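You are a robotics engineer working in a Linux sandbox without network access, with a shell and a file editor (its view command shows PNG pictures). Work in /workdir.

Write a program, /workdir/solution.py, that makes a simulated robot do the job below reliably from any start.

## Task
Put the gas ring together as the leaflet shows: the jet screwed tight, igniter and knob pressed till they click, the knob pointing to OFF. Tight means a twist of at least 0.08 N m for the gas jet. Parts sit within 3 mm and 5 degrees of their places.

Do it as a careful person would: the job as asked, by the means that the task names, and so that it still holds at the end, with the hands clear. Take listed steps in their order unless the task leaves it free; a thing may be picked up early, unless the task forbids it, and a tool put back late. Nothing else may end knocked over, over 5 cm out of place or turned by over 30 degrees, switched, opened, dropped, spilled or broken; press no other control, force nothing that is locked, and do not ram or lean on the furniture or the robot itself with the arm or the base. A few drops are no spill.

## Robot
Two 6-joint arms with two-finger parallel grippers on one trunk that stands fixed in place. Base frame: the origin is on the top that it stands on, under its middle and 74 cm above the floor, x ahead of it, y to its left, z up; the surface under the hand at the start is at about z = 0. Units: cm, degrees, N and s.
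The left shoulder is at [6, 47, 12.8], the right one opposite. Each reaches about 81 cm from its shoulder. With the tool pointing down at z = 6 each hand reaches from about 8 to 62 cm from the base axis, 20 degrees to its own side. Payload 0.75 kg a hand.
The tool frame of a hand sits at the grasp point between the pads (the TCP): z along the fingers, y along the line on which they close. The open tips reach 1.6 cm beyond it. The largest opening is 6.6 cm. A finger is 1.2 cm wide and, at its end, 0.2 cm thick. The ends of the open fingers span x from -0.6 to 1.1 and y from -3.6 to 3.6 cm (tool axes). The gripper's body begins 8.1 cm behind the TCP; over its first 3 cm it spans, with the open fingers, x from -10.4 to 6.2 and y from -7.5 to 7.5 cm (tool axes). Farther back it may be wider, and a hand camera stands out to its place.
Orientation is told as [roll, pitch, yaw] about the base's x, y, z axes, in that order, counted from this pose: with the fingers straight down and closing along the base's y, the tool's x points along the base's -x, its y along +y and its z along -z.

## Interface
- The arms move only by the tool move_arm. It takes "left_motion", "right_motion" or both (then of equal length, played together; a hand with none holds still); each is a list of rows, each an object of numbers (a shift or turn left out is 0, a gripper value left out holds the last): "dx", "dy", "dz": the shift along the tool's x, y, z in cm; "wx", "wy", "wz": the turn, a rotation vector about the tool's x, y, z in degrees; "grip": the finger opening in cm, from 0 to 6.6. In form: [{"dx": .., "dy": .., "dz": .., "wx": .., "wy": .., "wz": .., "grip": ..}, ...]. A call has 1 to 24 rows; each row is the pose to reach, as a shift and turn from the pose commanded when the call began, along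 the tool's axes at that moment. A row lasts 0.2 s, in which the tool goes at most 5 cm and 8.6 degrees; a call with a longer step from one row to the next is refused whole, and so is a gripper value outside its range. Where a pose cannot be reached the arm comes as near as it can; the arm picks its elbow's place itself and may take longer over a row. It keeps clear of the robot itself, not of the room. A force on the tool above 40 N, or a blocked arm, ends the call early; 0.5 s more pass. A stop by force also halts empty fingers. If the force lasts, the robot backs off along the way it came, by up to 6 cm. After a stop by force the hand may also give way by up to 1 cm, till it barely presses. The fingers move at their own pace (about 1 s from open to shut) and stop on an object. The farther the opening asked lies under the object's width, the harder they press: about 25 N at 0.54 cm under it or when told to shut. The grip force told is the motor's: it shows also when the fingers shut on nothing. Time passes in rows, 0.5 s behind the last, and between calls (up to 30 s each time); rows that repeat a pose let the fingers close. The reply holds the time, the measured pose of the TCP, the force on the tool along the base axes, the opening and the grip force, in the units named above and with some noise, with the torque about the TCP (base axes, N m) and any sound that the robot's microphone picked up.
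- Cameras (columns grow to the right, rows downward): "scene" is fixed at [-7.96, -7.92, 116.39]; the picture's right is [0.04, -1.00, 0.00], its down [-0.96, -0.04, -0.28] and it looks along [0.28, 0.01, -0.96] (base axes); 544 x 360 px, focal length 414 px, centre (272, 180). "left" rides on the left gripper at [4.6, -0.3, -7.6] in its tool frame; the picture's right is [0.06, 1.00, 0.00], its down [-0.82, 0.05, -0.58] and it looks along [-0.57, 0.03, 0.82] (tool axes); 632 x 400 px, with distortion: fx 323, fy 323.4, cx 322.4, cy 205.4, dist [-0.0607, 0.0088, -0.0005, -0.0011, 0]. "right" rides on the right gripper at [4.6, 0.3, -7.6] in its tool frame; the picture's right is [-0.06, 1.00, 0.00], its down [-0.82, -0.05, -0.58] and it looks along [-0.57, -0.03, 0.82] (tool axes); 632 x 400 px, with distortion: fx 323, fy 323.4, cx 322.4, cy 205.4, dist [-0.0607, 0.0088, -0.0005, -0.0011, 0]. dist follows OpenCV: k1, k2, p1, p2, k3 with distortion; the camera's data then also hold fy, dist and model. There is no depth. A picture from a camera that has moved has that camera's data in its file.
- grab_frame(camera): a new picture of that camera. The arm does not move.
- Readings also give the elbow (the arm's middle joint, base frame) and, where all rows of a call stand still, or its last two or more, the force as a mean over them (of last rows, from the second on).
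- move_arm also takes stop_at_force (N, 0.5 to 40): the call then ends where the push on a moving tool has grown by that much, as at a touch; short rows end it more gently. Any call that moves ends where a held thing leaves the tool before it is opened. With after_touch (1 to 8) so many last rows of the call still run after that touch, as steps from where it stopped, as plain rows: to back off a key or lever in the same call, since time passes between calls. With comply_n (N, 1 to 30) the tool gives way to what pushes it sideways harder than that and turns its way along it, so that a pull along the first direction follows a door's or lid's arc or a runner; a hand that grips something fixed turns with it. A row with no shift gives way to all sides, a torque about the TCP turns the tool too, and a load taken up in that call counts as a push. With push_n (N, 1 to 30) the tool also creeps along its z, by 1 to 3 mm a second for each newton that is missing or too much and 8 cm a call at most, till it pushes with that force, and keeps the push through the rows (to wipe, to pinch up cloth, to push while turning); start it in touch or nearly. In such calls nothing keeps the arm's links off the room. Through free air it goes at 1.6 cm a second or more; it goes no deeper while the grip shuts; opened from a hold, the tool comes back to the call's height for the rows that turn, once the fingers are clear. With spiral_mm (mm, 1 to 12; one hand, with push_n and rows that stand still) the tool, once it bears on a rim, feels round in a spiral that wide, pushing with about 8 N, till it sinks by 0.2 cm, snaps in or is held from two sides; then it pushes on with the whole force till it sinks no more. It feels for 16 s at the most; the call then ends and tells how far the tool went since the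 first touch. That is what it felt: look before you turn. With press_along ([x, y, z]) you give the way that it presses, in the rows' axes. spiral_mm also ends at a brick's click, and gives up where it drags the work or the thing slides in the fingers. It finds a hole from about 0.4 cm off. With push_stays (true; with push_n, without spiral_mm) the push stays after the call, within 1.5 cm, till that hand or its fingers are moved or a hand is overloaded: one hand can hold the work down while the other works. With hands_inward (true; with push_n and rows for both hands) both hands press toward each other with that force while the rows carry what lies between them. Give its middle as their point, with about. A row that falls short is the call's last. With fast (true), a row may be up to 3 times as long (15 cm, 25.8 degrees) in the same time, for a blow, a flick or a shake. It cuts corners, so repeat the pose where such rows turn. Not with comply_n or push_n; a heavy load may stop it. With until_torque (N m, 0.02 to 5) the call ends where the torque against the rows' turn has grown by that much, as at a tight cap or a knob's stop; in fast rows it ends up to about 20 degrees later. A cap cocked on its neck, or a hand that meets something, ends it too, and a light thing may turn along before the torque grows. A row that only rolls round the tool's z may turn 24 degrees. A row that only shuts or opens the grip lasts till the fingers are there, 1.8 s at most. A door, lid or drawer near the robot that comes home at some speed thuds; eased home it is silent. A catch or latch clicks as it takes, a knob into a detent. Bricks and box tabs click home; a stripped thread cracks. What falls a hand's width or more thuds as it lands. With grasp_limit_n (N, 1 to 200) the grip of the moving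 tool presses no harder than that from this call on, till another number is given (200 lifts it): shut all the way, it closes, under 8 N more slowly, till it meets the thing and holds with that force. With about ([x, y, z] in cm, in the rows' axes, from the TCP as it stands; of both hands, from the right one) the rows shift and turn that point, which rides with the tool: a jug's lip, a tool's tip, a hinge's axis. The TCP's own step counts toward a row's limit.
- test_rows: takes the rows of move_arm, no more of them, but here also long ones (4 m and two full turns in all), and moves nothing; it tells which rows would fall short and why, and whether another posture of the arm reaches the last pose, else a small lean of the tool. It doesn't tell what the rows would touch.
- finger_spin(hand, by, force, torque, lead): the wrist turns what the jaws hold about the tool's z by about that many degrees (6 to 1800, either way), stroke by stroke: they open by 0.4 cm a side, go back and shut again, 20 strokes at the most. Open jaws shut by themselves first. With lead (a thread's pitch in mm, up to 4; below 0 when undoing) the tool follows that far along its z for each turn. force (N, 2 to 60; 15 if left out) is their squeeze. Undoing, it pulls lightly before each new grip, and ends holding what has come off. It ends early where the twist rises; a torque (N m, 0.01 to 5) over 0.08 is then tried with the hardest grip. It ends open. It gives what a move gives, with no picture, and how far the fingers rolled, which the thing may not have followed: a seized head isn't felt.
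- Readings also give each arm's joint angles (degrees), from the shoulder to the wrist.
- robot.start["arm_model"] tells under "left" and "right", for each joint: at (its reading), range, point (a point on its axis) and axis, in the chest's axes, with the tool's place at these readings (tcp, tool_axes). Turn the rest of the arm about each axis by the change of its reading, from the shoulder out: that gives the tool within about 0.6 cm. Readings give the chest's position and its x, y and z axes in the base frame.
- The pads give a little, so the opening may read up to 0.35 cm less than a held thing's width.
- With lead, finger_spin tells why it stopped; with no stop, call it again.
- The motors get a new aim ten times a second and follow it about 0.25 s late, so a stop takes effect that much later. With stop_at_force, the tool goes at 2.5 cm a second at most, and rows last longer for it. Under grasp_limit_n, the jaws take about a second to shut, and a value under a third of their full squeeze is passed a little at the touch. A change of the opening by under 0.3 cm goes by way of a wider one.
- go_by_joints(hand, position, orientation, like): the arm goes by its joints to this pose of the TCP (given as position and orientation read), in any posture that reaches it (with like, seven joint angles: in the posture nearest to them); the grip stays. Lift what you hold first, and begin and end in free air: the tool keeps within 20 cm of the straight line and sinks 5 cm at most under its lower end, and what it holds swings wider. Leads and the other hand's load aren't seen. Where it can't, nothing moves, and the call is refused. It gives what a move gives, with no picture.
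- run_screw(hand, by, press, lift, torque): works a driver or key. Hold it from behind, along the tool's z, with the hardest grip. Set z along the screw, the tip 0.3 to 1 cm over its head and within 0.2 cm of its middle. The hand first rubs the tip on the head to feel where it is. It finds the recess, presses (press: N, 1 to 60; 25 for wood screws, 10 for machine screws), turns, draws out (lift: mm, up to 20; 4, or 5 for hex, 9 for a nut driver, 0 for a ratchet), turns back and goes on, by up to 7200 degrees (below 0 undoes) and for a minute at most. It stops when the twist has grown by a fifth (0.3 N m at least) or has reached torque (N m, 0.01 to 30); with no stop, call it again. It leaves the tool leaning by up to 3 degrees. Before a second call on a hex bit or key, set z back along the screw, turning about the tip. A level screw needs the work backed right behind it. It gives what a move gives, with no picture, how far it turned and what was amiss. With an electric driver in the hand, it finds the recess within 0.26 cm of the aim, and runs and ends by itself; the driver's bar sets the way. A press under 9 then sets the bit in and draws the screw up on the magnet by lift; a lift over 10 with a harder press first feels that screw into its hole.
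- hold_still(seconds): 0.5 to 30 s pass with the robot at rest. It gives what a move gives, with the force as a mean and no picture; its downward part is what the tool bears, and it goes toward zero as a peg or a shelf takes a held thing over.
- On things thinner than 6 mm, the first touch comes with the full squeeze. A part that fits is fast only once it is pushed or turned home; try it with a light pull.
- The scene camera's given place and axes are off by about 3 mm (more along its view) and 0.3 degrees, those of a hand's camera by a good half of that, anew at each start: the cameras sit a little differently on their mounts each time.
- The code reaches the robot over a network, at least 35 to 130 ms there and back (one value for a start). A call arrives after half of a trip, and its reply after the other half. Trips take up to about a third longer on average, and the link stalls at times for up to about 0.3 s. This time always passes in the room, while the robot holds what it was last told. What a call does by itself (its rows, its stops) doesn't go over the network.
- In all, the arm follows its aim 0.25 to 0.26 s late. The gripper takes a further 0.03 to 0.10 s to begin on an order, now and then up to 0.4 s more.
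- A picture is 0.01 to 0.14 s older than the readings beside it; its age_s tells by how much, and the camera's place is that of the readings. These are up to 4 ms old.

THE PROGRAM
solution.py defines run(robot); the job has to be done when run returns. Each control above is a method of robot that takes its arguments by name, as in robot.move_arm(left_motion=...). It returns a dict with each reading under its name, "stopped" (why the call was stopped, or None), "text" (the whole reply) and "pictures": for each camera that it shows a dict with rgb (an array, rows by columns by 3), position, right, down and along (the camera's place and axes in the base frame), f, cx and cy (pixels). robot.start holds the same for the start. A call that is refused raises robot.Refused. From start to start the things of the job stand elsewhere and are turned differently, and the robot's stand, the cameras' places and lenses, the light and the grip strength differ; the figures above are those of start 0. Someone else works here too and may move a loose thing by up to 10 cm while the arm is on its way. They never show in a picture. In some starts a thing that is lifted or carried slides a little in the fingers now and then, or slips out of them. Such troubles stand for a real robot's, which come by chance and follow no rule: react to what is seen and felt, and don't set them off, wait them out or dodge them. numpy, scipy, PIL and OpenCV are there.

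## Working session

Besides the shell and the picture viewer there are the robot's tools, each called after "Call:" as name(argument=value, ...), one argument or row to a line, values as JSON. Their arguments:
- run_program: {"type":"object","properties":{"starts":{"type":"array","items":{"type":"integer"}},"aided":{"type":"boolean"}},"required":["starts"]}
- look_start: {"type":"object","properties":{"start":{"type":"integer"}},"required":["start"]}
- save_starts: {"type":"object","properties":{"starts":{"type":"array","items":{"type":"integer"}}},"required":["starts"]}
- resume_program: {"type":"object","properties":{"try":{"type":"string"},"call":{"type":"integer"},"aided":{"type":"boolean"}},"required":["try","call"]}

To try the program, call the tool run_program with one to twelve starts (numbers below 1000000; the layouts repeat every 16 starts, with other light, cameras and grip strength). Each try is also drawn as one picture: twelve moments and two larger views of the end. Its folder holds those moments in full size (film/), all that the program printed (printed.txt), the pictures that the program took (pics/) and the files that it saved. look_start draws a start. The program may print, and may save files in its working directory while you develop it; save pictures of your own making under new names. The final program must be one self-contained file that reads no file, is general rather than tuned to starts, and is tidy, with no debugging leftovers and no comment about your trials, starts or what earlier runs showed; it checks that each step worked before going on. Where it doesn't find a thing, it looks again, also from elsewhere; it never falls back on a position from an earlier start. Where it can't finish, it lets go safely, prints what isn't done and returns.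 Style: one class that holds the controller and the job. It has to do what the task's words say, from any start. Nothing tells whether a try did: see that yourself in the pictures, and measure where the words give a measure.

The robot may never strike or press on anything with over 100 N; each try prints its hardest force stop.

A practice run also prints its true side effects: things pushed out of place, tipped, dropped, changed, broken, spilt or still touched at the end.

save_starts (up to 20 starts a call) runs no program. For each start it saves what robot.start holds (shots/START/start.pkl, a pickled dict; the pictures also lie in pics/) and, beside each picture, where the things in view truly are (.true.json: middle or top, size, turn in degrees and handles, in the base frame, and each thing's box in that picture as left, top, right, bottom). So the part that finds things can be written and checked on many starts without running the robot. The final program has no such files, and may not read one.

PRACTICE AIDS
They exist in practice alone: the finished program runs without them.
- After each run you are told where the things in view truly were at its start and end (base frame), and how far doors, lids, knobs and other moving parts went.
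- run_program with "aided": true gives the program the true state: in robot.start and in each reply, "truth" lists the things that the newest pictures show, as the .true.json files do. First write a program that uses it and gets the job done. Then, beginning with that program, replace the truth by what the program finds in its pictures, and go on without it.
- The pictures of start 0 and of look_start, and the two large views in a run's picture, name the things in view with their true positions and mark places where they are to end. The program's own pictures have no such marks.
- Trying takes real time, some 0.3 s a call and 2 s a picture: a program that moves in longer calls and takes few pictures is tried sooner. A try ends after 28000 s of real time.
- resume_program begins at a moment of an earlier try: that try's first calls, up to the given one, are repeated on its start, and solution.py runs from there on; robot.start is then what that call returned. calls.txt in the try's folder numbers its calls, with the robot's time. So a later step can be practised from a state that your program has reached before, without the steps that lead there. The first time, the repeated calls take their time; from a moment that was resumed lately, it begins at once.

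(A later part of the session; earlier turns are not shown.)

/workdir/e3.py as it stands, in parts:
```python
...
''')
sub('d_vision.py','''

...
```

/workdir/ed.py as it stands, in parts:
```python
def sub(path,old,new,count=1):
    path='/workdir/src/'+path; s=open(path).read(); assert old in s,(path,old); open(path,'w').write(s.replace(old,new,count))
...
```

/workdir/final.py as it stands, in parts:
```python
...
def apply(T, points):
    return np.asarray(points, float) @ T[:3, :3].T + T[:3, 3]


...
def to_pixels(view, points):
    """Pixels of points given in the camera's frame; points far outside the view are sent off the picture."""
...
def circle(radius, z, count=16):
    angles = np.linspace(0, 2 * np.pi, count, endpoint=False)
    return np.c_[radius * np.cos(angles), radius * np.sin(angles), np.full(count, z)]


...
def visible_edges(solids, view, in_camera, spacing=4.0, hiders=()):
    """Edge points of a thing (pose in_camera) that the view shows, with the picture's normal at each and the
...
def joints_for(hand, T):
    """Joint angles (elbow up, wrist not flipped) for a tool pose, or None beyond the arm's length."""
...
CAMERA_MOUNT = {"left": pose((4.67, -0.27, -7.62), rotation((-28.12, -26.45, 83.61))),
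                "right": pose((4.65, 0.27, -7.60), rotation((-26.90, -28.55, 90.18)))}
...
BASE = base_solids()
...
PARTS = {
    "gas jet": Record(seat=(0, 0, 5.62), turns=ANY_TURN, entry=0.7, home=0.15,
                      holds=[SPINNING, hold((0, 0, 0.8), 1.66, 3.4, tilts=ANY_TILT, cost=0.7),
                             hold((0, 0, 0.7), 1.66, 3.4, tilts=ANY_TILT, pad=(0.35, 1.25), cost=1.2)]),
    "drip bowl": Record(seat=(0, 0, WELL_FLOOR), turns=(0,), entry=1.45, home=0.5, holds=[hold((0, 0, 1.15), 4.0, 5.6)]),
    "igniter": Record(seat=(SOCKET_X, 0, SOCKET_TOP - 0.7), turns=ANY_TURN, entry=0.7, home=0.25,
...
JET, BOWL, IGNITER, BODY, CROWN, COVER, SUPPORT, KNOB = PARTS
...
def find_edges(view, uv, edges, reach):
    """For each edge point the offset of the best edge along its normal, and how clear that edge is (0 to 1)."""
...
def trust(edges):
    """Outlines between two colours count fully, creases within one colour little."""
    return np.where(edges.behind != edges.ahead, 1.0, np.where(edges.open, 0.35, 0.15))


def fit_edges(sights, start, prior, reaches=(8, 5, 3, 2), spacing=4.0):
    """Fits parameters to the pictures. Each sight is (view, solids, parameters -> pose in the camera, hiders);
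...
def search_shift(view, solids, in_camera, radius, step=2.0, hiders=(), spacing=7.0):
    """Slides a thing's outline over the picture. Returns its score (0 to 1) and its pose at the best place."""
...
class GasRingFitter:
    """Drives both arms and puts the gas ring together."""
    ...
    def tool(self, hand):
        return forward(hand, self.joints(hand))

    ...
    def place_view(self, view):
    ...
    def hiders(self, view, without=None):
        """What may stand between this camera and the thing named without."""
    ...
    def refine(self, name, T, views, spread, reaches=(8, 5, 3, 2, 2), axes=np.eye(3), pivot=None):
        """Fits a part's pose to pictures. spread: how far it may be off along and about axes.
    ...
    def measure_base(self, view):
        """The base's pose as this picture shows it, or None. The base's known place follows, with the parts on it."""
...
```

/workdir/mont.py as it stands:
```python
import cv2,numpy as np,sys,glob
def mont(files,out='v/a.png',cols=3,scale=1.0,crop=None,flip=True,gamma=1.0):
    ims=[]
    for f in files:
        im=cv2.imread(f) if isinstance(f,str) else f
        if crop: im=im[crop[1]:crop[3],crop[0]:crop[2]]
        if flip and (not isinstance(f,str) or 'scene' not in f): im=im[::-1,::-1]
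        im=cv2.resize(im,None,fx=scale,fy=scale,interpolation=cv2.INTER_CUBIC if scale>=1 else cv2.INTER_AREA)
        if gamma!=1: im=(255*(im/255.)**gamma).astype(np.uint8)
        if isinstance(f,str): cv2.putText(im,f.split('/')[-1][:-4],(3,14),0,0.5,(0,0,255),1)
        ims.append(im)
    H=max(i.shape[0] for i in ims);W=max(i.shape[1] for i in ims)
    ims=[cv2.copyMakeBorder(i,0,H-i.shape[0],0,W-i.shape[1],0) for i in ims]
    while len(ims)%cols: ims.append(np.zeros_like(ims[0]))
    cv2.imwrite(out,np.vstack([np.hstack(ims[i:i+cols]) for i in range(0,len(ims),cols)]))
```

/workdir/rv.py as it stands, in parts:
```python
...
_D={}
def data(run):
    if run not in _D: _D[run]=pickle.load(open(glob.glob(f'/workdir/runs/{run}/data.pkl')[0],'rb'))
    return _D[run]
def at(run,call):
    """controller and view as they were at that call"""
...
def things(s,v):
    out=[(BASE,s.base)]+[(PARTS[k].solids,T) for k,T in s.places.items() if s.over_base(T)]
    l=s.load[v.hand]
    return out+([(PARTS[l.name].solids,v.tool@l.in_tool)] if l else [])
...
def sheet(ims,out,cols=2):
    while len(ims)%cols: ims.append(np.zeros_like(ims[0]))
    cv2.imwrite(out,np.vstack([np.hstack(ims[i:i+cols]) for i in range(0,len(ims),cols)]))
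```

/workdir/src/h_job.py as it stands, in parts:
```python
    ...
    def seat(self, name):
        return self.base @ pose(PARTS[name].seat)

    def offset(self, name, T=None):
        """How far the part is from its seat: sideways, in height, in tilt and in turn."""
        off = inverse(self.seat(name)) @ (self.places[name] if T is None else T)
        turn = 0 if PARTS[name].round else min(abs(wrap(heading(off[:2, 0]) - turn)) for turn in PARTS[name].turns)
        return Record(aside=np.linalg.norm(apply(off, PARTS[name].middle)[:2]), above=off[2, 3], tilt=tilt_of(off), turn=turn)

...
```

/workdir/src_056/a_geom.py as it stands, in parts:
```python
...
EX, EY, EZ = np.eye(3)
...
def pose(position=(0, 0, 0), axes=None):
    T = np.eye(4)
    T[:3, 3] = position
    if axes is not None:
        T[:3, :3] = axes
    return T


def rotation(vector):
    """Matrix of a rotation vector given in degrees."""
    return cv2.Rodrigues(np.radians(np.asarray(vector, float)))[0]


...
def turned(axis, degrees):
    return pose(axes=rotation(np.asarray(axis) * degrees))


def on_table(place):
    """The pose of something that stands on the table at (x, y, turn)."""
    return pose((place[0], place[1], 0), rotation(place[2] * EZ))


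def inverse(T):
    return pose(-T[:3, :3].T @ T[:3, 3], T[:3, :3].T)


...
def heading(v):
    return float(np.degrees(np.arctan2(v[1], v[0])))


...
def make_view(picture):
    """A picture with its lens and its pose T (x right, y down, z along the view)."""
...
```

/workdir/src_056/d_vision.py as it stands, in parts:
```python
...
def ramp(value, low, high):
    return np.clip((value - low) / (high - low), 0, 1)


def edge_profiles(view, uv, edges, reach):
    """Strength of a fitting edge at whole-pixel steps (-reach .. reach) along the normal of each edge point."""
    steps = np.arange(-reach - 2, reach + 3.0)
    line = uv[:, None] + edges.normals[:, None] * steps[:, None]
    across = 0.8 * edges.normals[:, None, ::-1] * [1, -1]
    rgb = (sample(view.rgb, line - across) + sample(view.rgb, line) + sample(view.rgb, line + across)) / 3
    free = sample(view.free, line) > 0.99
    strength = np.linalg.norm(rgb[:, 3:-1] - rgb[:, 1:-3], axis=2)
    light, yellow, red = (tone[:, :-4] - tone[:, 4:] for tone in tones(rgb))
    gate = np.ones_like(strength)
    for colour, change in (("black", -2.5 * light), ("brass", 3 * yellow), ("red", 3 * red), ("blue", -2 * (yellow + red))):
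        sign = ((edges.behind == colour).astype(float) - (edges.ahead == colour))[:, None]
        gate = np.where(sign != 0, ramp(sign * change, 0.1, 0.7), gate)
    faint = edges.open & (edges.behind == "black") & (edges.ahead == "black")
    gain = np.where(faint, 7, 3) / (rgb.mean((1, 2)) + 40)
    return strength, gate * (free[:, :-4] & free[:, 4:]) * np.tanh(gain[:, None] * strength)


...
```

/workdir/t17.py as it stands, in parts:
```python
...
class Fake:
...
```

```bash
cd /workdir && python - <<'E'
from mont import mont
import glob
d='runs/056_start1022/pics/'
fs=[glob.glob(d+'%03d_*.png'%n)[0] for n in (389,396,398,403,410,422,426,456,464)]
mont(fs,'v/a.png',cols=3,scale=0.8,gamma=0.8)
E
cat src/e_ctrl.py
```

```text
class Trouble(Exception):
    """A step did not work out."""


class GasRingFitter:
    """Drives both arms and puts the gas ring together."""

    def __init__(self, robot):
        self.robot = robot
        self.reply = robot.start
        self.offsets = {hand: np.zeros(6) for hand in HANDS}
        self.mount = dict(CAMERA_MOUNT)
        self.command = {hand: self.read_pose(hand) for hand in HANDS}
        self.command_known = dict.fromkeys(HANDS, False)
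        self.pushed = {hand: np.zeros(6) for hand in HANDS}
        self.masks = {}
        self.lenses = {}
        self.busy = None
        self.chance = np.random.default_rng(0)
        self.base = None
        self.base_lost = False
        self.wall = shoulder("left")[1] + 11
        self.boards = []
        self.places = {}
        self.load = dict.fromkeys(HANDS)
        self.fitted = set()
        self.handled = set()
        self.clicked = set()
        self.tried = []
        self.barred = []
        self.goes = 0
        self.searches = 0
        self.trouble = ""

    # ------------------------------------------------------------ readings

    def read_pose(self, hand):
        return pose(self.reply[hand + "_position"], tool_axes(self.reply[hand + "_orientation"]))

    def motor_angles(self, hand, read=None):
        q = joints_for(hand, self.read_pose(hand) if read is None else read)
        return np.delete(self.reply[hand + "_joint angles"], 2) if q is None else q

    def joints(self, hand):
        """The true joint angles: the motors' readings and their calibrated offsets."""
        return self.motor_angles(hand) + self.offsets[hand]

    def tool(self, hand):
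        return forward(hand, self.joints(hand))

    def short_of(self, hand, goal):
        """How far the tool is above that pose."""
        return self.tool(hand)[2, 3] - goal[2, 3]

    def width(self, hand):
        return float(self.reply[hand + "_width"])

    def force(self, hand):
        return np.array(self.reply[hand + "_contact_force"], float)

    def laden(self, hand):
        return self.load[hand] is not None and self.load[hand].name == SUPPORT

    def band(self, hand, q):
        return friction_band(hand, q, self.laden(hand))

    def hear(self, sound):
        """Of the parts that click, the one nearest to the working hand has snapped home, or has popped loose."""
        name = min(CLICKING, key=lambda name: np.linalg.norm((self.seat(name) - self.tool(self.busy))[:3, 3]))
        if sound == "snap":
            self.clicked.add(name)
        else:
            self.clicked.discard(name)
            self.fitted.discard(name)

    def note(self, reply):
        self.reply = reply
        for sound in re.findall("snap|pop", " ".join(re.findall("heard.*", reply["text"]))):
            self.hear(sound)
        for hand, load in self.load.items():
            if load and ("left the tool" in reply["text"] or self.width(hand) < 0.45 * load.hold.width):
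                self.load[hand], self.places[load.name] = None, self.dropped(load.name, self.tool(hand) @ load.in_tool)
                self.lose_command(hand)
                raise Trouble("the %s slipped out of the fingers" % load.name)
        return reply

    # ------------------------------------------------------------ moving

    def play(self, hand, commands, grip=None, **options):
        """Sends commanded poses as rows. True if the arm went through all of them."""
        start, rows = self.command[hand], []
        for T in commands:
            local = inverse(start) @ T
            rows.append(dict(zip(("dx", "dy", "dz", "wx", "wy", "wz"), map(float, np.r_[local[:3, 3], rotation_vector(local)]))))
            if grip is not None:
                rows[-1]["grip"] = float(grip)
        reply = self.note(self.robot.move_arm(**{hand + "_motion": rows}, **options))
        through = not reply["stopped"] and "out of reach" not in reply["text"]
        if through and not {"push_n", "comply_n"} & set(options):
            self.command[hand] = commands[-1]
        else:
            self.lose_command(hand)
        return through

    def lose_command(self, hand):
        self.command[hand] = self.read_pose(hand)
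        self.command_known[hand] = False
        self.pushed[hand] = np.zeros(6)

    def relax(self, hand, lower=0.0):
        """Sets the command to where it just bears the arm (or a little lower), so that the hand stays where it is
        and presses on nothing. An outstretched elbow is bent a little, lest it flip over."""
        q = self.motor_angles(hand)
        q = q - self.band(hand, q)[0] + max(21 - q[2], 0) * np.array([0, -0.55, 1, 0, -0.45, 0])
        T = shifted(forward(hand, q), -lower * EZ)
        self.pushed[hand] = np.zeros(6)
        if self.command_known[hand] and np.linalg.norm(difference(T, self.command[hand]) / (4, 4, 4, 7, 7, 7)) < 1 and self.play(hand, [T]):
            return
        angles = Rotation.from_matrix(T[:3, :3] @ TOOL_DOWN).as_euler("xyz", degrees=True)
        self.note(self.robot.go_by_joints(hand=hand, position=T[:3, 3].tolist(), orientation=angles.tolist(),
                                          like=np.insert(q, 2, 0).tolist()))
        self.command[hand], self.command_known[hand] = T, True

    def lead_for(self, hand, q, way):
        """How far each joint trails its command while it moves that way."""
        sag, half = self.band(hand, q)
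        return sag - 0.85 * way * half

    def follow(self, hand, path, grip=None, step=3.5, **options):
        """Runs through true joint angles, with the commands led so that sag and friction cancel."""
        here = self.motor_angles(hand)
        commanded = joints_for(hand, self.command[hand])
        trail = np.zeros(6) if commanded is None else here - commanded
        aims, previous, way = [], here, self.pushed[hand].copy()
        sag = self.band(hand, here)[0]
        for q in path:
            q = q - self.offsets[hand]
            reach = difference(forward(hand, q), forward(hand, previous))
            count = int(np.ceil(max(np.linalg.norm(reach[:3]) / step, np.abs(q - previous).max() / 7.5,
                                    np.linalg.norm(reach[3:]) / 7.5, 1e-6)))
            moves = np.abs(q - previous) > 0.03
            again = moves & (np.sign(q - previous) == way)
            way = np.where(moves, np.sign(q - previous), way)
            for between in np.linspace(previous, q, count + 1)[1:]:
                now = self.band(hand, between)[0]
                trail, sag = trail + now - sag, now
                lead = self.lead_for(hand, between, way)
                loaded = again & (way * (trail - lead) < 0) & (np.abs(q - here).max() < 2)
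                trail = np.where(moves & ~loaded, lead, trail)
                aims.append(forward(hand, between - trail))
            previous = q
        commands = [self.command[hand]]
        for aim in aims:
            gap = difference(aim, commands[-1])
            count = int(np.ceil(max(np.linalg.norm(gap[:3]) / 4.8, np.linalg.norm(gap[3:]) / 8.3, 1e-6)))
            commands += [nudged(commands[-1], gap * (i + 1) / count) for i in range(count)]
        for first in range(1, len(commands), 24):
            if not self.play(hand, commands[first:first + 24], grip, **options):
                if "robot's body" in self.reply["text"]:
                    self.barred.append((hand, forward(hand, path[-1])))
                return False
        self.pushed[hand] = way
        return True

    def line(self, hand, goal, start=None, spacing=1.0):
        """Joint angles along the straight line to a tool pose, or None where the arm cannot follow it."""
        start = self.tool(hand) if start is None else start
        gap = difference(goal, start)
        count = int(np.ceil(max(np.linalg.norm(gap[:3]) / spacing, np.linalg.norm(gap[3:]) / 5, 1e-6)))
        path = [joints_for(hand, nudged(start, gap * (i + 1) / count)) for i in range(count)]
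        return None if any(q is None for q in path) else path

    def glide(self, hand, goal, spacing=1.0, **options):
        path = self.line(hand, goal, spacing=spacing)
        if path is None:
            raise Trouble("the %s arm does not reach" % hand)
        return self.follow(hand, path, **options)

    def creep(self, hand, step):
        """A small step of some joints. A joint that turns back may fall short, but does not overshoot.
        The friction of shoulder and elbow is less well known, so it is made up for only where they turn back."""
        q, commanded = self.motor_angles(hand), joints_for(hand, self.command[hand])
        if commanded is None:
            raise Trouble("the %s arm is at the end of its reach" % hand)
        way = np.sign(step) * (np.abs(step) > 0.02)
        sag, half = self.band(hand, q)
        onward, afresh = commanded + step * np.abs(way), q + step - sag + 0.65 * way * half
        slack = (way * (afresh - onward) > 0) & ((way != self.pushed[hand]) | (np.arange(6) > 2))
        self.pushed[hand] = np.where(way == 0, self.pushed[hand], way)
        aim = np.where(slack, afresh, onward)
        count = int(np.ceil(max(np.abs(aim - commanded).max() / 1.5, 1)))
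        return self.play(hand, [forward(hand, between) for between in np.linspace(commanded, aim, count + 1)[1:]])

    def steer(self, hand, goal, point, within=0.03, slack=0.15, tries=8):
        """Brings a point of the tool to where it lies with the tool at goal, within slack in height.
        The wrist has least friction, so it makes the sideways corrections. The shoulder alone sets the height,
        but the elbow lifts a heavy part. Goes no lower than where it bears on something, and gives up where the hand tilts."""
        start, goal = self.tool(hand), goal @ pose(point)
        for remaining in range(tries, -1, -1):
            if self.force(hand)[2] > 7:
                self.relax(hand)
                goal[2, 3] = max(goal[2, 3], apply(self.tool(hand), point)[2])
            q = self.joints(hand)
            miss = difference(goal, forward(hand, q) @ pose(point))
            if np.linalg.norm(miss[:2]) < within and abs(miss[2]) < slack and abs(miss[5]) < 0.4:
                return True
            if not remaining:
                return np.linalg.norm(miss[:2]) < 3 * within
            if angle_between(start[:3, 2], forward(hand, q)[:3, 2]) > (1.5 if self.laden(hand) else 3):
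                return False
            lifter = 2 if self.laden(hand) and miss[2] > 0 else 1
            joints, axes = ([lifter, 3, 4, 5], [0, 1, 2, 5]) if abs(miss[2]) > 0.7 * slack else ([3, 4, 5], [0, 1, 5])
            step = np.zeros(6)
            step[joints] = np.linalg.lstsq(jacobian(hand, q, point)[np.ix_(axes, joints)], miss[axes], rcond=1e-2)[0]
            if not self.creep(hand, step / max(np.abs(step[:3]).max() / 1.2, 1)):
                raise Trouble("the %s hand met something" % hand)

    def push(self, hand, depth, step=0.3, **options):
        """Moves the command straight down (up, if depth is below zero)."""
        count = int(np.ceil(abs(depth) / step))
        return self.play(hand, [shifted(self.command[hand], -depth * (i + 1) / count * EZ) for i in range(count)], **options)

    def roll(self, hand, degrees, step, **options):
        """Turns the last joint alone; above zero, it turns a screw in."""
        count = int(np.ceil(max(abs(degrees) / step, 1)))
        return self.play(hand, [self.command[hand] @ turned(EZ, degrees * (i + 1) / count) for i in range(count)], **options)

    def set_grip(self, hand, opening, **options):
        self.play(hand, [self.command[hand]], opening, **options)
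        return self.width(hand)

    # ------------------------------------------------------------ looking

    def grab(self, camera):
        return make_view(self.robot.grab_frame(camera=camera)["pictures"][camera])

    def look(self, hand):
        """A picture of that hand's camera, at its calibrated place, with the fingers masked."""
        view = self.grab(hand)
        view.hand, view.width, view.postures = hand, self.width(hand), {each: self.joints(each) for each in HANDS}
        view.angles = self.motor_angles(hand, view.T @ inverse(CAMERA_MOUNT[hand]))
        return self.place_view(view)

    def place_view(self, view):
        view.tool = forward(view.hand, view.angles + self.offsets[view.hand])
        view.T = view.tool @ self.mount[view.hand]
        key = (view.hand, round(view.width, 1))
        if key not in self.masks:
            height, width = view.free.shape
            rays = camera_rays(view, np.mgrid[0:height:2, 0:width:2][::-1].reshape(2, -1).T + 0.5)
            mount = self.mount[view.hand]
            clear = cast(finger_solids(key[1], True), mount[:3, 3], rays @ mount[:3, :3].T)[1] < 0
            clear = cv2.resize(clear.reshape((height + 1) // 2, -1).astype(np.float32), (width, height), interpolation=cv2.INTER_NEAREST)
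            self.masks[key] = cv2.erode(clear, np.ones((3, 3), np.uint8))
        view.free, view.slopes = self.masks[key], {}
        view.grey = np.array(tones(4 * view.rgb[view.free < 0.5].mean(0)))
        if view.width > WIDE - 0.2:
            inner = cv2.erode(view.free, np.ones((31, 31), np.uint8), borderValue=0)
            self.lenses[view.hand] = Record(lens=view.lens, dist=view.dist, free=inner)
        return view

    # ------------------------------------------------------------ calibration

    def calibrate_mount(self, hand, views):
        """Where the camera sits on the hand, from the edges of the fingers."""
        sights = [(Record(**{**vars(view), "free": np.ones_like(view.free)}), finger_solids(view.width),
                   lambda x: inverse(nudged(CAMERA_MOUNT[hand], x)), ()) for view in views]
        step, _, _ = fit_edges(sights, np.zeros(6), lambda x: x / [0.12, 0.12, 0.12, 0.17, 0.17, 0.17], (20, 12, 6, 3, 2), 5)
        self.mount[hand] = nudged(CAMERA_MOUNT[hand], step)
        self.masks = {}

    def see_base(self, view, guess):
        """The base's pose in the camera, with its covariance, or None."""
        seen = max((search_shift(view, BASE, turned(EZ, roll) @ inverse(view.T) @ guess, 60, 4, (), 10) for roll in (-6, -3, 0, 3, 6)),
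                   key=lambda found: found[0])[1]
        step, covariance, (match,) = fit_edges([(view, BASE, lambda x: pose(x[:3], rotation(x[3:])) @ seen, ())],
                                               np.zeros(6), lambda x: x / (1, 1, 1, 3, 3, 3), (12, 8, 5, 3, 2, 2))
        if match.share < 0.6 or match.count < 60:
            return None
        return Record(hand=view.hand, angles=view.angles, seen=pose(step[:3], rotation(step[3:])) @ seen, covariance=covariance)

    def solve_offsets(self, sightings):
        """The joint offsets of both arms and the base's place that explain all sightings of the base best."""
        slack = np.diag(np.square([0.04, 0.04, 0.04, 0.12, 0.12, 0.12]))
        scales = [np.linalg.inv(np.linalg.cholesky(s.covariance + slack)) for s in sightings]
        start = np.r_[np.zeros(12), self.base[:2, 3], heading(self.base[:2, 0])]
        spread = np.r_[np.tile([1.0, 0.5, 1.0, 2.5, 2.0, 3.5], 2), 1.0, 1.0, 1.0]

        def misses(x):
            out = [(x - start) / spread]
            for s, scale in zip(sightings, scales):
                camera = forward(s.hand, s.angles + (x[:6] if s.hand == "left" else x[6:12])) @ self.mount[s.hand]
                off = inverse(camera) @ on_table(x[12:]) @ inverse(s.seen)
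                out.append(scale @ np.r_[off[:3, 3], rotation_vector(off)])
            return np.concatenate(out)

        x = least_squares(misses, start, loss="soft_l1", f_scale=2.0).x
        self.offsets, self.base = {"left": x[:6], "right": x[6:12]}, on_table(x[12:])
```

View /workdir/v/a.png

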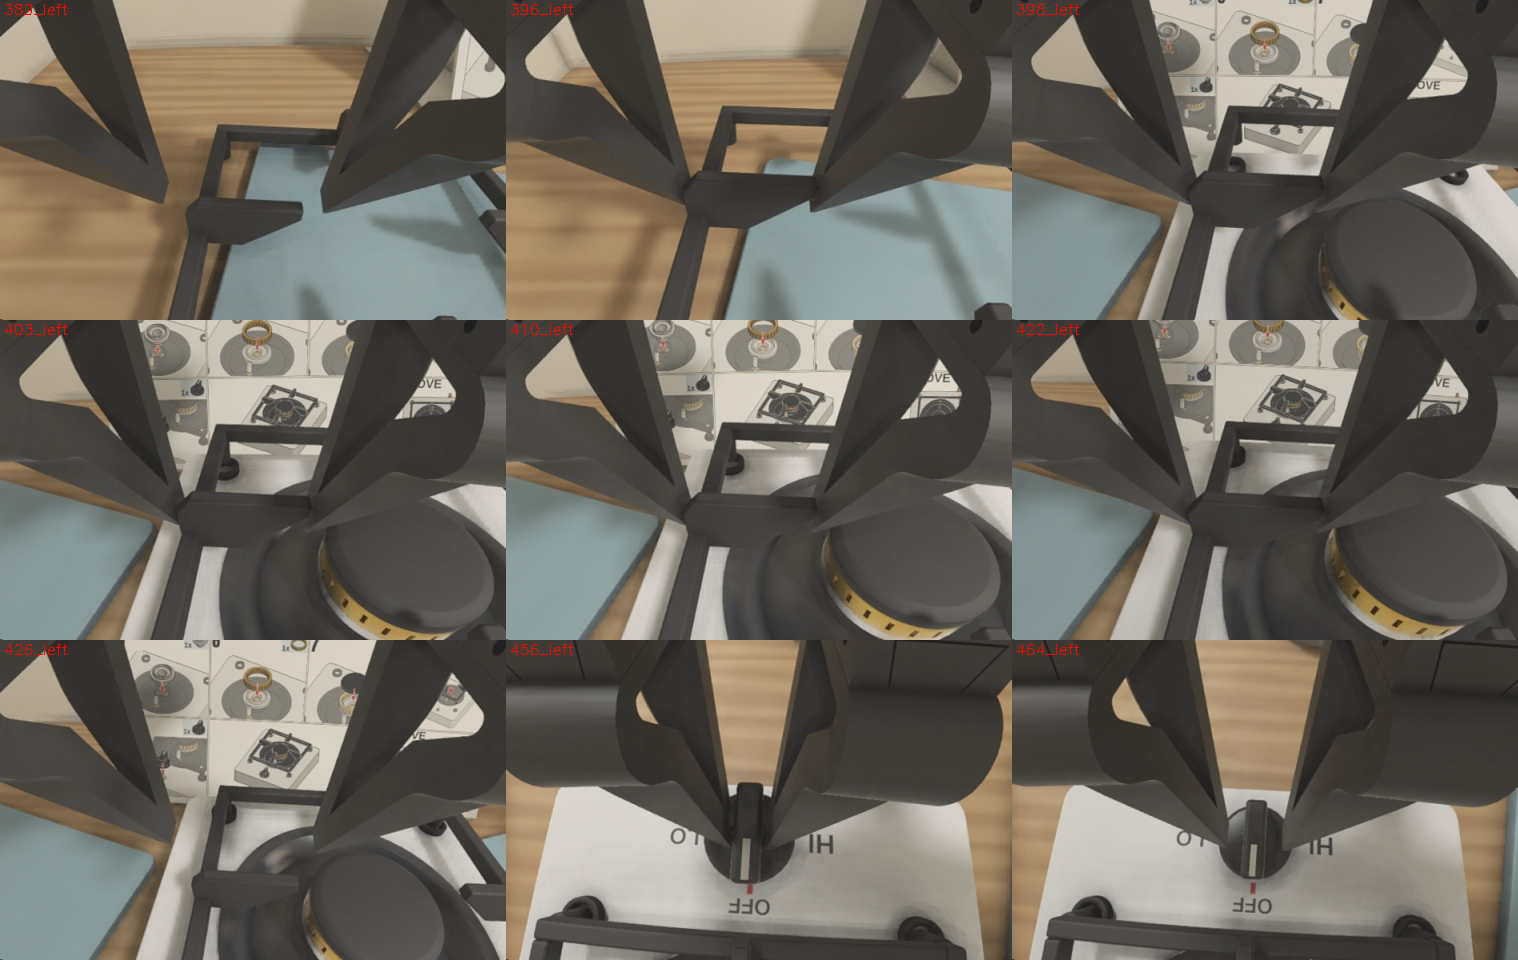

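```bash
cd /workdir && sed -n '/^def make_view/,/^def /p;/^def visible_edges/,/^def /p' src/a_geom.py | head -90; cat t17.py | head -20; cat > t99.py <<'E'
from rv import *
import sys
def load(run,n,base):
    f=glob.glob(f'runs/{run}/pics/{n:03d}_*.png')[0]; hand=f.split('_')[-1][:-4]
    p=json.load(open(f[:-4]+'.json')); p['rgb']=cv2.imread(f)[...,::-1].copy()
    s=GasRingFitter(Fake(0)); v=make_view(p); v.hand=hand; v.width=6.6
    v.angles=joints_for(hand,v.T@inverse(CAMERA_MOUNT[hand])); s.place_view(v); s.base=base
    s.places={k:s.seat(k) for k in PARTS}; s.fitted=set(PARTS)
    seen=max((search_shift(v,BASE,turned(EZ,r)@inverse(v.T)@base,60,4,s.hiders(v),10) for r in (-6,-3,0,3,6)),key=lambda f:f[0])[1]
    for _ in range(2):
        v.T=base@inverse(seen)
        step,_,(m,)=fit_edges([(v,BASE,lambda x:pose(x[:3],rotation(x[3:]))@seen,s.hiders(v))],np.zeros(6),lambda x:x/(1,1,1,3,3,3),(20,12,8,5,3,2,2))
        seen=pose(step[:3],rotation(step[3:]))@seen
    v.T=base@inverse(seen); v.tool=v.T@inverse(s.mount[hand])
    return s,v,m
if __name__=='__main__':
    base=on_table((35,-6,0))@pose((1.7,0,0))
    for n in (458,460,463,465,467,469,914,916,918,920,922):
        s,v,m=load('056_start1017',n,base); out='%d base %.2f/%d '%(n,m.share,m.count)
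        for k in (COVER,CROWN,SUPPORT):
            fit=s.refine(k,s.seat(k),[v],(0.25,0.25,0.25,3,3,5)); o=s.offset(k,fit.T)
            out+=' | %s q%.2f s%.2f n%d off %.2f %.2f %.1f'%(k[-5:],fit.quality,fit.share,fit.matches[0].count,o.aside,o.above,o.tilt)
        print(out)
E
python t99.py; grep -h "INSPECT burner cover" runs/05[0-4]_*/log.txt runs/04[89]_*/log.txt | awk '{print $5}' | sort | tr '\n' ' '
```

```text
def make_view(picture):
    """A picture with its lens and its pose T (x right, y down, z along the view)."""
    axes = np.array([picture["right"], picture["down"], picture["along"]], float).T
    u, _, vt = np.linalg.svd(axes)
    lens = np.array([[picture["f"], 0, picture["cx"]], [0, picture.get("fy", picture["f"]), picture["cy"]], [0, 0, 1.0]])
    rgb = np.asarray(picture["rgb"])[..., :3].astype(np.float32)
    return Record(T=pose(picture["position"], u @ vt), lens=lens, rgb=rgb, free=np.ones(rgb.shape[:2], np.float32),
                  dist=np.array(picture.get("dist", np.zeros(5)), float), slopes={})


def to_pixels(view, points):
def visible_edges(solids, view, in_camera, spacing=4.0, hiders=()):
    """Edge points of a thing (pose in_camera) that the view shows, with the picture's normal at each and the
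    colours on its two sides ("" for a background that is not black). hiders are (solids, pose in the camera) of other things."""
    back = inverse(in_camera)
    eye = back[:3, 3]
    pixel = max(np.linalg.norm(eye), 6.0) / view.lens[0, 0]
    points, tangents = edge_candidates(solids, eye, spacing * pixel)
    uv = to_pixels(view, apply(in_camera, points))
    along = to_pixels(view, apply(in_camera, points + 0.01 * tangents)) - uv
    keep = (sample(view.free, uv) > 0.99) & (np.linalg.norm(along, axis=1) > 0.002 / pixel)
    points, uv, along = points[keep], uv[keep], unit(along[keep])
    normals = np.c_[along[:, 1], -along[:, 0]]
    if not len(points):
        return Record(points=points, normals=normals, behind=np.array([], str), ahead=np.array([], str), open=np.zeros(0, bool))
    rays = camera_rays(view, np.vstack([uv + step * normals for step in (-0.15, 0.15, -1.2, 1.2)]))
    depth, which = (v.reshape(4, -1) for v in cast(solids, eye, rays @ back[:3, :3].T))
    distance = np.linalg.norm(points - eye, axis=1)
    keep = depth[:2].min(0) > distance - 0.25 - 4 * pixel
    keep &= np.abs(depth[:2] - distance).min(0) < 0.35 + 4 * pixel
    colours, backdrop = np.array([solid.colour for solid in solids] + [""], object)[which[2:]], np.full((2, len(points)), np.inf)
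    for other, where in hiders:
        frame = inverse(where)
        far, met = (v.reshape(2, -1) for v in cast(other, frame[:3, 3], rays[2 * len(points):] @ frame[:3, :3].T))
        keep &= far.min(0) > distance
        shows = (which[2:] < 0) & (far < backdrop)
        colours[shows] = np.array(["black" if solid.colour == "black" else "" for solid in other], object)[met[shows]]
        backdrop = np.minimum(far, backdrop)
    with np.errstate(invalid="ignore"):
        step = ~(np.abs(depth[0] - depth[1]) < 0.3)
    return Record(points=points[keep], normals=normals[keep], behind=colours[0, keep], ahead=colours[1, keep],
                  open=step[keep])
from dev import *
class Fake:
    def __init__(s,st): s.start=pickle.load(open(f'/workdir/shots/{st}/start.pkl','rb'))
def world(s,T,heading_=0):
    c=T['gas ring base']; s.base=pose((c['centre'][0]+1.7,c['centre'][1],0),rotation(EZ*(c['yaw']+90))); s.wall=c['centre'][1]+65
    s.boards=[pose((*t['centre'][:2],0),rotation(EZ*(t['yaw']+90))) for k,t in T.items() if 'board' in k]; s.places={}
    for k in PARTS:
        if k in T:
            t=T[k]; c=np.array(t['centre']); ly=t['tilt']>40
            s.places[k]=resting(k,rotation(EZ*(heading_ if ly else t['yaw']+90))@rotation(EY*t['tilt']*ly),c,relief(s.surfaces(k),c,PARTS[k].radius*1.45+2))
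if __name__=='__main__':
  ALL=pickle.load(open('layouts.pkl','rb'))
  for st in map(int,sys.argv[1:]):
    s=GasRingFitter(Fake(st)); world(s,ALL[st]); out=[]; t=time.time()
    for k,p in PARTS.items():
        seat=s.base@pose(p.seat)
        if k in s.places:
            b=s.plan_move(k,s.places[k],[seat]); tl=tilt_of(s.places[k])
            out.append(f"{k[-4:]}"+(f"(T{tl:.0f}/{ALL[st][k]['tilt']})" if max(tl,ALL[st][k]['tilt'])>1 else '')+':'+(f"{b.hand[0]}{b.tilt} c{b.cost:.1f}" if b else 'NONE'))
        s.places[k]=seat
458 base 0.86/78  | cover q0.50 s0.41 n11 off 0.12 0.13 0.6 | crown q0.47 s0.56 n23 off 0.09 0.01 0.3 | pport q0.82 s0.97 n193 off 0.08 0.07 0.4
460 base 0.84/53  | cover q0.36 s0.21 n6 off 0.04 0.03 0.7 | crown q0.55 s0.64 n28 off 0.02 -0.03 0.6 | pport q0.77 s0.89 n168 off 0.08 0.07 0.2
463 base 0.87/92  | cover q0.42 s0.39 n12 off 0.08 0.02 0.9 | crown q0.56 s0.72 n28 off 0.01 -0.03 0.5 | pport q0.83 s0.94 n232 off 0.07 0.03 0.2
465 base 0.90/99  | cover q0.29 s0.27 n3 off 0.11 -0.07 0.6 | crown q0.72 s0.89 n17 off 0.10 -0.04 0.4 | pport q0.84 s0.97 n199 off 0.07 -0.05 0.8
467 base 0.89/54  | cover q0.50 s0.20 n1 off 0.04 0.04 0.8 | crown q0.08 s0.30 n3 off 0.04 -0.00 0.0 | pport q0.84 s0.97 n140 off 0.12 0.05 0.1
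469 base 0.40/10  | cover q0.00 s0.00 n0 off 0.00 0.00 0.0 | crown q0.00 s0.00 n0 off 0.00 -0.00 0.0 | pport q0.07 s0.00 n0 off 0.10 -0.03 0.8
914 base 0.92/79  | cover q0.31 s0.19 n5 off 0.17 0.09 3.2 | crown q0.52 s0.75 n30 off 0.01 -0.04 0.6 | pport q0.78 s0.93 n222 off 0.09 0.07 0.1
916 base 0.90/78  | cover q0.36 s0.28 n9 off 0.08 0.01 0.3 | crown q0.57 s0.75 n24 off 0.03 -0.01 0.4 | pport q0.86 s0.98 n234 off 0.06 0.04 0.2
918 base 0.82/89  | cover q0.46 s0.26 n8 off 0.05 0.04 0.8 | crown q0.58 s0.68 n32 off 0.08 0.03 0.9 | pport q0.83 s0.94 n220 off 0.06 0.03 0.2
920 base 0.83/39  | cover q0.46 s0.37 n11 off 0.16 0.16 2.1 | crown q0.67 s0.82 n32 off 0.07 0.04 0.3 | pport q0.81 s0.97 n168 off 0.11 0.10 0.6
922 base 0.93/97  | cover q0.45 s0.42 n16 off 0.10 0.11 2.5 | crown q0.61 s0.70 n21 off 0.11 -0.02 0.6 | pport q0.81 s0.97 n177 off 0.08 0.05 0.1
q0.15 q0.23 q0.27 q0.30 q0.32 q0.33 q0.40 q0.41 q0.42 q0.42 q0.42 q0.42 q0.46 q0.47 q0.49 q0.49 q0.49 q0.49 q0.51 q0.51 q0.53 q0.53 q0.53 q0.55 q0.55 q0.55 q0.55 q0.55 q0.55 q0.56 q0.56 q0.56 q0.57 q0.57 q0.58 q0.58 q0.58 q0.58 q0.59 q0.60 q0.60 q0.60 q0.60 q0.60 q0.61 q0.61 q0.61 q0.61 q0.61 q0.62 q0.62 q0.62 q0.62 q0.62 q0.62 q0.62 q0.63 q0.64 q0.65 q0.65 q0.67 q0.68 q0.69 q0.70 q0.70 q0.70 q0.70 q0.71 q0.72 q0.74 q0.75 q0.75 q0.76 q0.77 q0.77 q0.78 q0.78 q0.79 q0.79 q0.79 q0.81 
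```

```bash
cd /workdir && cat > t100.py <<'E'
from t99 import *
base=on_table((35,-6,0))@pose((1.7,0,0)); ims=[]
for n in (458,460,465,916):
    s,v,m=load('056_start1017',n,base)
    T=s.seat(COVER); cam=inverse(v.T)@T
    e=visible_edges(PARTS[COVER].solids,v,cam,4.0,s.hiders(v,COVER)); uv=to_pixels(v,apply(cam,e.points)); off,sc=find_edges(v,uv,e,3)
    c=to_pixels(v,apply(cam,[(0,0,0.5)]))[0].astype(int); R=75; Z=5
    im=raw(v,0.6)[c[1]-R:c[1]+R,c[0]-R:c[0]+R]; im=cv2.resize(im,None,fx=Z,fy=Z,interpolation=cv2.INTER_CUBIC)
    for p,t,o,k,nn in zip(uv,trust(e),off,sc,e.normals):
        a=((p-c+R+0.5)*Z).astype(int); b=((p+o*nn-c+R+0.5)*Z).astype(int)
        cv2.circle(im,tuple(map(int,a)),2,(0,0,255) if t==1 else (0,255,255) if t>0.2 else (255,0,0),-1)
        if k>0.12: cv2.circle(im,tuple(map(int,b)),1,(0,255,0),-1)
    print(n,'outline',np.round(sc[trust(e)==1],2),np.round(off[trust(e)==1],1))
    ims.append(im[::-1,::-1].copy())
sheet(ims,'v/a.png',2)
E
python t100.py
```

```text
458 outline [0.   0.08 0.98 0.91 0.85 0.72 0.57 0.   0.   0.07 0.   0.   0.   0.   0.   0.   0.19 0.   0.   0.38 0.41 0.88 0.98 0.98 1.   0.97 0.88 0.   0.   0.   0.   0.  ] [-3.4 -1.9 -1.9 -2.  -2.2 -2.4 -3.2 -3.5 -2.5 -3.4 -2.5 -2.5 -2.5 -3.5 -2.5 -2.5 -3.4 -2.5 -2.5 -2.9 -1.1 -1.3 -1.  -1.2 -1.  -0.7 -0.1 -2.5 -2.7 -3.5 -3.2 -2.5]
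460 outline [0.15 0.37 0.6  0.   0.   0.7  0.11 0.17 0.   0.   0.23 0.21 0.27 0.7  0.62 0.   0.07 0.21 0.   0.   0.   0.   0.   0.   0.   0.29 0.   0.14 0.05 0.23 0.03] [-1.3 -2.2 -3.2 -3.5 -3.5 -3.   0.9  0.8 -3.5 -2.5 -0.1  0.1 -0.4 -0.9  0.2 -2.5 -0.6 -0.9 -2.5 -3.5 -2.5 -2.5 -3.5 -2.5 -2.5 -3.  -3.5 -3.1 -3.2 -1.8 -1.3]
465 outline [0.4  0.   0.01 0.   0.2  0.   0.61 0.38 0.99 0.09 0.  ] [-3.  -2.5 -2.7 -2.5 -2.7 -3.5 -1.3 -2.7 -0.8  0.  -2.5]
916 outline [0.   0.   0.   0.   0.88 0.96 0.97 0.95 0.24 0.62 0.   0.09 0.   0.   0.   0.56 0.   0.08 0.   0.2  0.08 0.   0.   0.01 0.02 0.  ] [-2.5 -3.  -3.5 -3.2 -0.9 -0.9 -1.  -1.  -0.9 -3.2 -2.5 -1.9 -2.5 -2.5 -2.5 -2.3 -2.5 -2.1 -3.5 -2.9 -2.  -3.1 -2.5 -1.  -2.1 -3.2]
```

View /workdir/v/a.png

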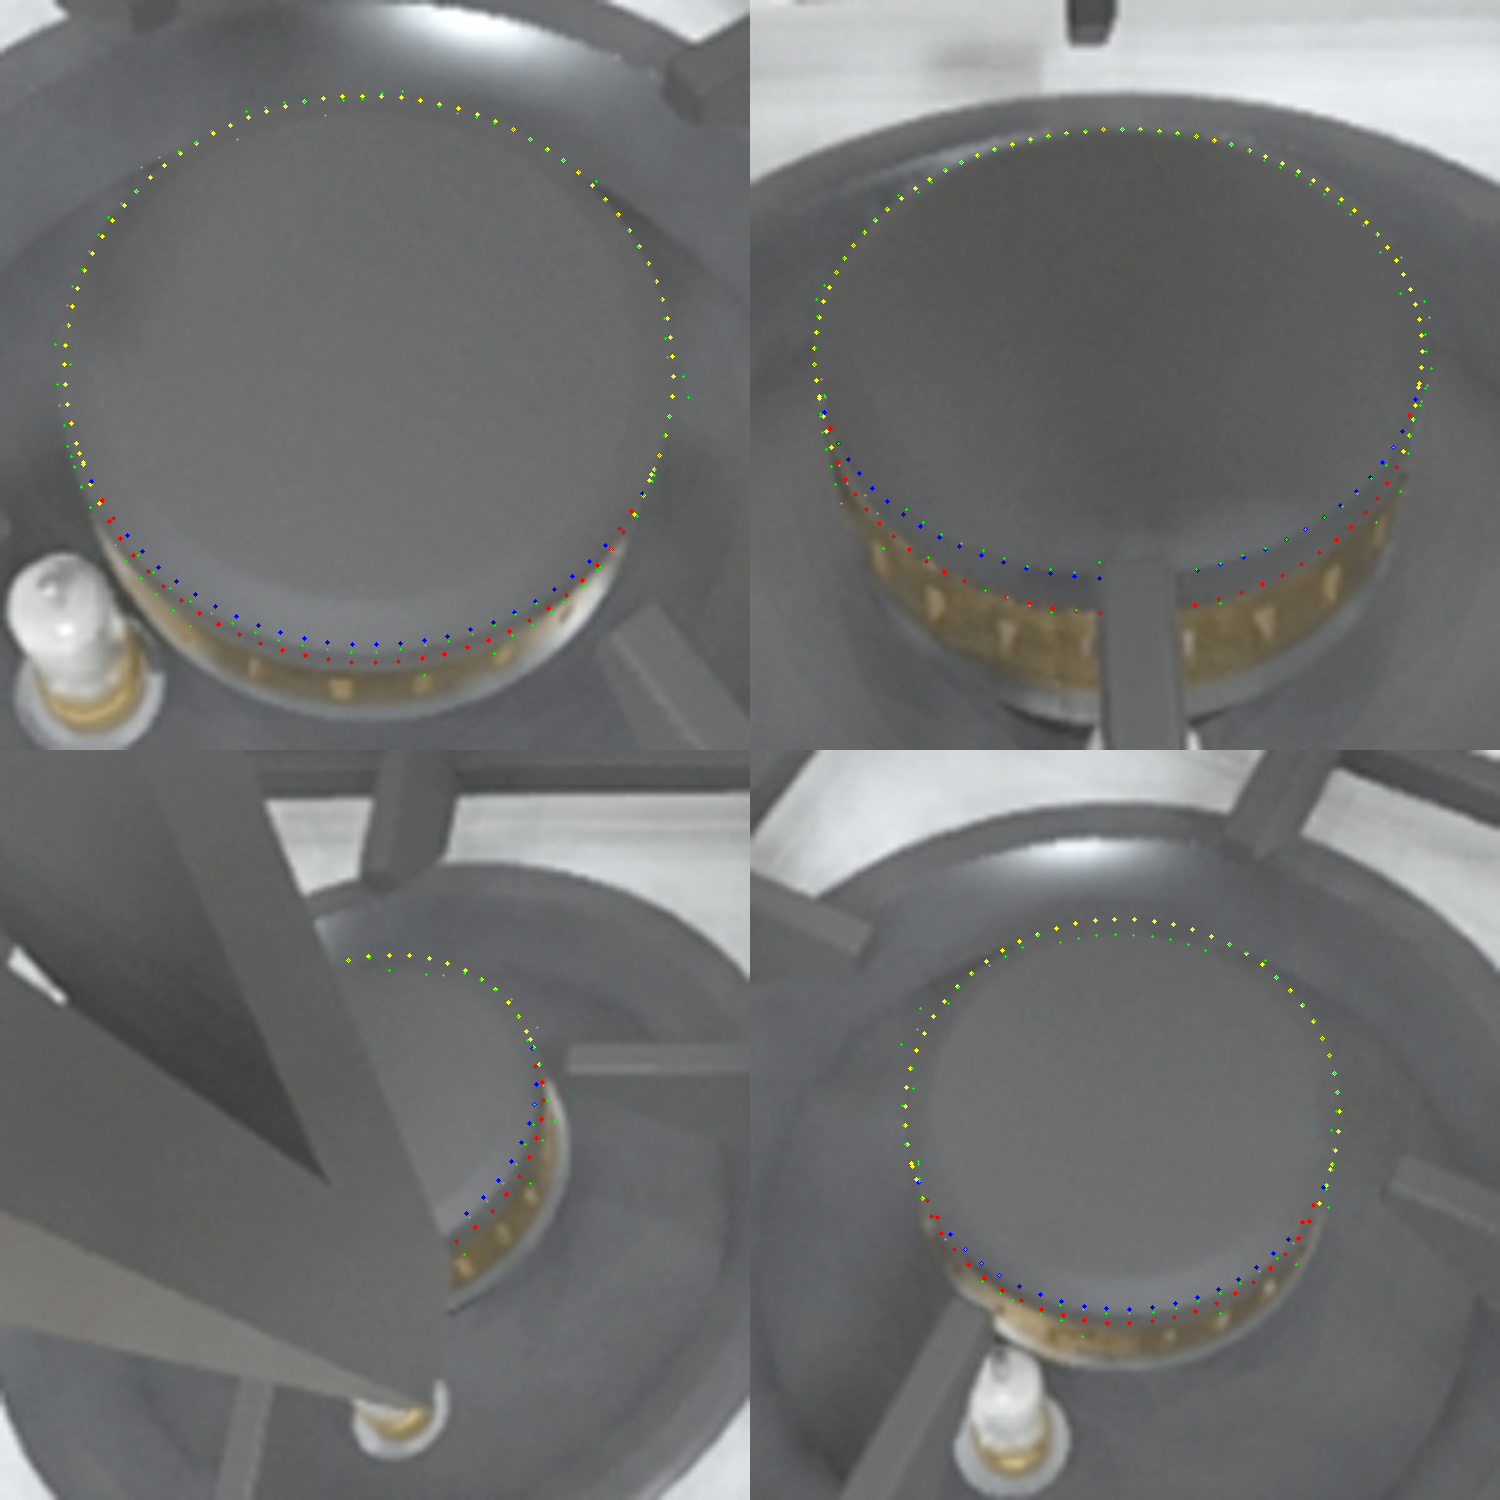

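```bash
cd /workdir && cat > t101.py <<'E'
# regression: refit logged held / seated parts with the present src; dump results
from rv import *
import sys
out={}
for run in sorted(glob.glob('runs/054_*')+glob.glob('runs/052_*')+glob.glob('runs/049_*')[:4]):
    run=run[5:]
    if not os.path.exists(f'runs/{run}/data.pkl'): continue
    log=open(f'runs/{run}/log.txt').read()
    calls=[(m.group(1),int(m.group(2))) for m in re.finditer(r'INSPECT (.*) #(\d+)',log)]
    d=data(run); have={v['call'] for v in d['views']}
    for k,c in calls:
        if c not in have: continue
        s,v=at(run,c); s.places[k]=s.seat(k)@turned(EZ,0 if PARTS[k].round else heading((inverse(s.seat(k))@s.places[k])[:2,0]))
        seen=s.measure_base(v)
        if seen is None: continue
        fit=s.refine(k,seen@inverse(s.base)@s.places[k],[v],(0.25,0.25,0.25,3,3,5)); o=s.offset(k,s.base@inverse(seen)@fit.T)
        out[run,c,k,'seat']=(fit.quality,o.aside,o.above,o.tilt)
    held=[p['call'] for p in d['views'] if any(pickle.loads(p['state'])['load'].values())]
    for c in held[2::3]:
        s,v=at(run,c); l=s.load[v.hand]
        if not l: continue
        fit=s.refine(l.name,v.tool@l.in_tool,[v],(0.2,0.2,0.15,2,2,2),(10,7,5,3,2,2))
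        out[run,c,l.name,'held']=(fit.quality,*apply(fit.T,PARTS[l.name].middle))
    _D.clear() if '_D' in globals() else None
    import rv; rv._D.clear()
pickle.dump(out,open(sys.argv[1],'wb')); print(len(out))
E
time python t101.py /tmp/old.pkl && python - <<'E'
from ed import sub
sub('a_geom.py','''np.array(["black" if solid.colour == "black" else "" for solid in other], object)''','''np.array([solid.colour * (solid.colour in ("black", "brass")) for solid in other], object)''')
sub('a_geom.py','''colours on its two sides ("" for a background that is not black). hiders are (solids, pose in the camera) of other things."""''','''colours on its two sides (of a background only black and brass). hiders are (solids, pose in the camera) of other things."""''')
sub('d_vision.py','''    gate = np.ones_like(strength)
''','''    gate = np.full_like(strength, np.nan)
''')
sub('d_vision.py','''        gate = np.where(sign != 0, ramp(sign * change, 0.1, 0.7), gate)
''','''        gate = np.where(sign != 0, np.fmax(gate, ramp(sign * change, 0.1, 0.7)), gate)
''')
sub('d_vision.py','''    return strength, gate * (free''','''    return strength, np.nan_to_num(gate, nan=1.0) * (free''')
E
python t99.py; time python t101.py /tmp/new.pkl; cat > t102.py <<'E'
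import pickle,numpy as np
a,b=pickle.load(open('/tmp/old.pkl','rb')),pickle.load(open('/tmp/new.pkl','rb'))
for kind in ('seat','held'):
  for name in sorted({k[2] for k in a}):
    ks=[k for k in a if k in b and k[2]==name and k[3]==kind]
    A,B=np.array([a[k] for k in ks]),np.array([b[k] for k in ks]); D=np.abs(A-B)
    print(kind,name[-7:],len(ks),'q mean %.2f>%.2f min %.2f>%.2f'%(A[:,0].mean(),B[:,0].mean(),A[:,0].min(),B[:,0].min()),'maxdiff',np.round(D[:,1:].max(0),2),*(['rms',np.round(np.sqrt((A[:,1:]**2).mean(0)),3),np.round(np.sqrt((B[:,1:]**2).mean(0)),3)] if kind=='seat' else []))
E
python t102.py
```

```text
493
458 base 0.86/78  | cover q0.70 s0.85 n23 off 0.12 0.12 0.8 | crown q0.66 s0.78 n31 off 0.08 0.00 0.6 | pport q0.82 s0.97 n193 off 0.08 0.07 0.4
460 base 0.84/53  | cover q0.65 s0.90 n26 off 0.05 0.03 1.1 | crown q0.55 s0.64 n28 off 0.02 -0.03 0.6 | pport q0.78 s0.91 n171 off 0.08 0.07 0.2
463 base 0.87/92  | cover q0.59 s0.68 n21 off 0.07 0.02 0.9 | crown q0.56 s0.72 n28 off 0.01 -0.03 0.5 | pport q0.84 s0.95 n233 off 0.07 0.03 0.2
465 base 0.90/99  | cover q0.49 s0.67 n8 off 0.10 -0.06 0.6 | crown q0.65 s0.83 n19 off 0.06 -0.01 0.5 | pport q0.84 s0.97 n199 off 0.07 -0.05 0.8
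467 base 0.89/54  | cover q0.49 s0.50 n3 off 0.04 0.04 0.8 | crown q0.31 s0.75 n3 off 0.01 -0.00 0.0 | pport q0.84 s0.97 n140 off 0.12 0.05 0.1
469 base 0.40/10  | cover q0.00 s0.00 n0 off 0.00 0.00 0.0 | crown q0.00 s0.00 n0 off 0.00 -0.00 0.0 | pport q0.07 s0.00 n0 off 0.10 -0.03 0.8
914 base 0.92/79  | cover q0.58 s0.75 n21 off 0.09 0.11 0.9 | crown q0.51 s0.70 n28 off 0.01 -0.04 0.6 | pport q0.79 s0.94 n225 off 0.09 0.07 0.1
916 base 0.90/78  | cover q0.54 s0.62 n21 off 0.07 -0.00 0.6 | crown q0.61 s0.75 n24 off 0.06 0.00 0.3 | pport q0.86 s0.98 n234 off 0.06 0.04 0.2
918 base 0.82/89  | cover q0.71 s0.74 n23 off 0.07 0.05 1.0 | crown q0.60 s0.71 n34 off 0.08 0.03 0.9 | pport q0.84 s0.96 n224 off 0.06 0.03 0.2
920 base 0.83/39  | cover q0.69 s0.73 n22 off 0.03 0.13 0.6 | crown q0.61 s0.78 n32 off 0.05 0.07 0.4 | pport q0.82 s0.98 n170 off 0.11 0.10 0.6
922 base 0.93/97  | cover q0.61 s0.68 n25 off 0.07 0.10 1.1 | crown q0.66 s0.77 n23 off 0.10 -0.01 0.5 | pport q0.81 s0.97 n177 off 0.08 0.05 0.1
493
seat er body 20 q mean 0.75>0.74 min 0.66>0.65 maxdiff [0.   0.   0.07] rms [0.04  0.013 0.468] [0.04  0.013 0.464]
seat r cover 44 q mean 0.62>0.66 min 0.34>0.44 maxdiff [0.12 0.08 1.6 ] rms [0.114 0.099 1.02 ] [0.112 0.1   0.917]
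seat ol knob 22 q mean 0.70>0.70 min 0.06>0.06 maxdiff [0. 0. 0.] rms [0.059 0.094 0.945] [0.059 0.094 0.945]
seat ip bowl 43 q mean 0.67>0.67 min 0.51>0.51 maxdiff [0. 0. 0.] rms [0.096 0.048 1.01 ] [0.096 0.048 1.01 ]
seat e crown 20 q mean 0.73>0.73 min 0.59>0.59 maxdiff [0.   0.01 0.12] rms [0.096 0.025 0.537] [0.096 0.026 0.551]
seat gas jet 49 q mean 0.65>0.65 min 0.00>0.00 maxdiff [0.05 0.   0.01] rms [0.062 0.209 0.724] [0.06  0.209 0.724]
seat igniter 34 q mean 0.72>0.70 min 0.11>0.14 maxdiff [0.16 0.32 3.04] rms [0.081 0.216 1.714] [0.065 0.187 1.845]
seat support 40 q mean 0.79>0.79 min 0.68>0.68 maxdiff [0.   0.   0.01] rms [0.078 0.062 0.215] [0.078 0.062 0.215]
held er body 35 q mean 0.67>0.67 min 0.13>0.13 maxdiff [0. 0. 0.]
held r cover 33 q mean 0.71>0.73 min 0.45>0.45 maxdiff [0.11 0.01 0.07]
held ol knob 23 q mean 0.75>0.75 min 0.65>0.67 maxdiff [0. 0. 0.]
held ip bowl 24 q mean 0.47>0.47 min 0.15>0.15 maxdiff [0. 0. 0.]
held e crown 23 q mean 0.76>0.77 min 0.66>0.67 maxdiff [0.   0.01 0.01]
held gas jet 26 q mean 0.66>0.69 min 0.50>0.50 maxdiff [0.02 0.02 0.03]
held igniter 29 q mean 0.62>0.61 min 0.42>0.42 maxdiff [0.   0.   0.01]
held support 28 q mean 0.79>0.79 min 0.69>0.69 maxdiff [0. 0. 0.]
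real	1m7.336s
user	1m4.592s
sys	0m0.651s

real	1m7.918s
user	1m6.806s
sys	0m0.386s
```

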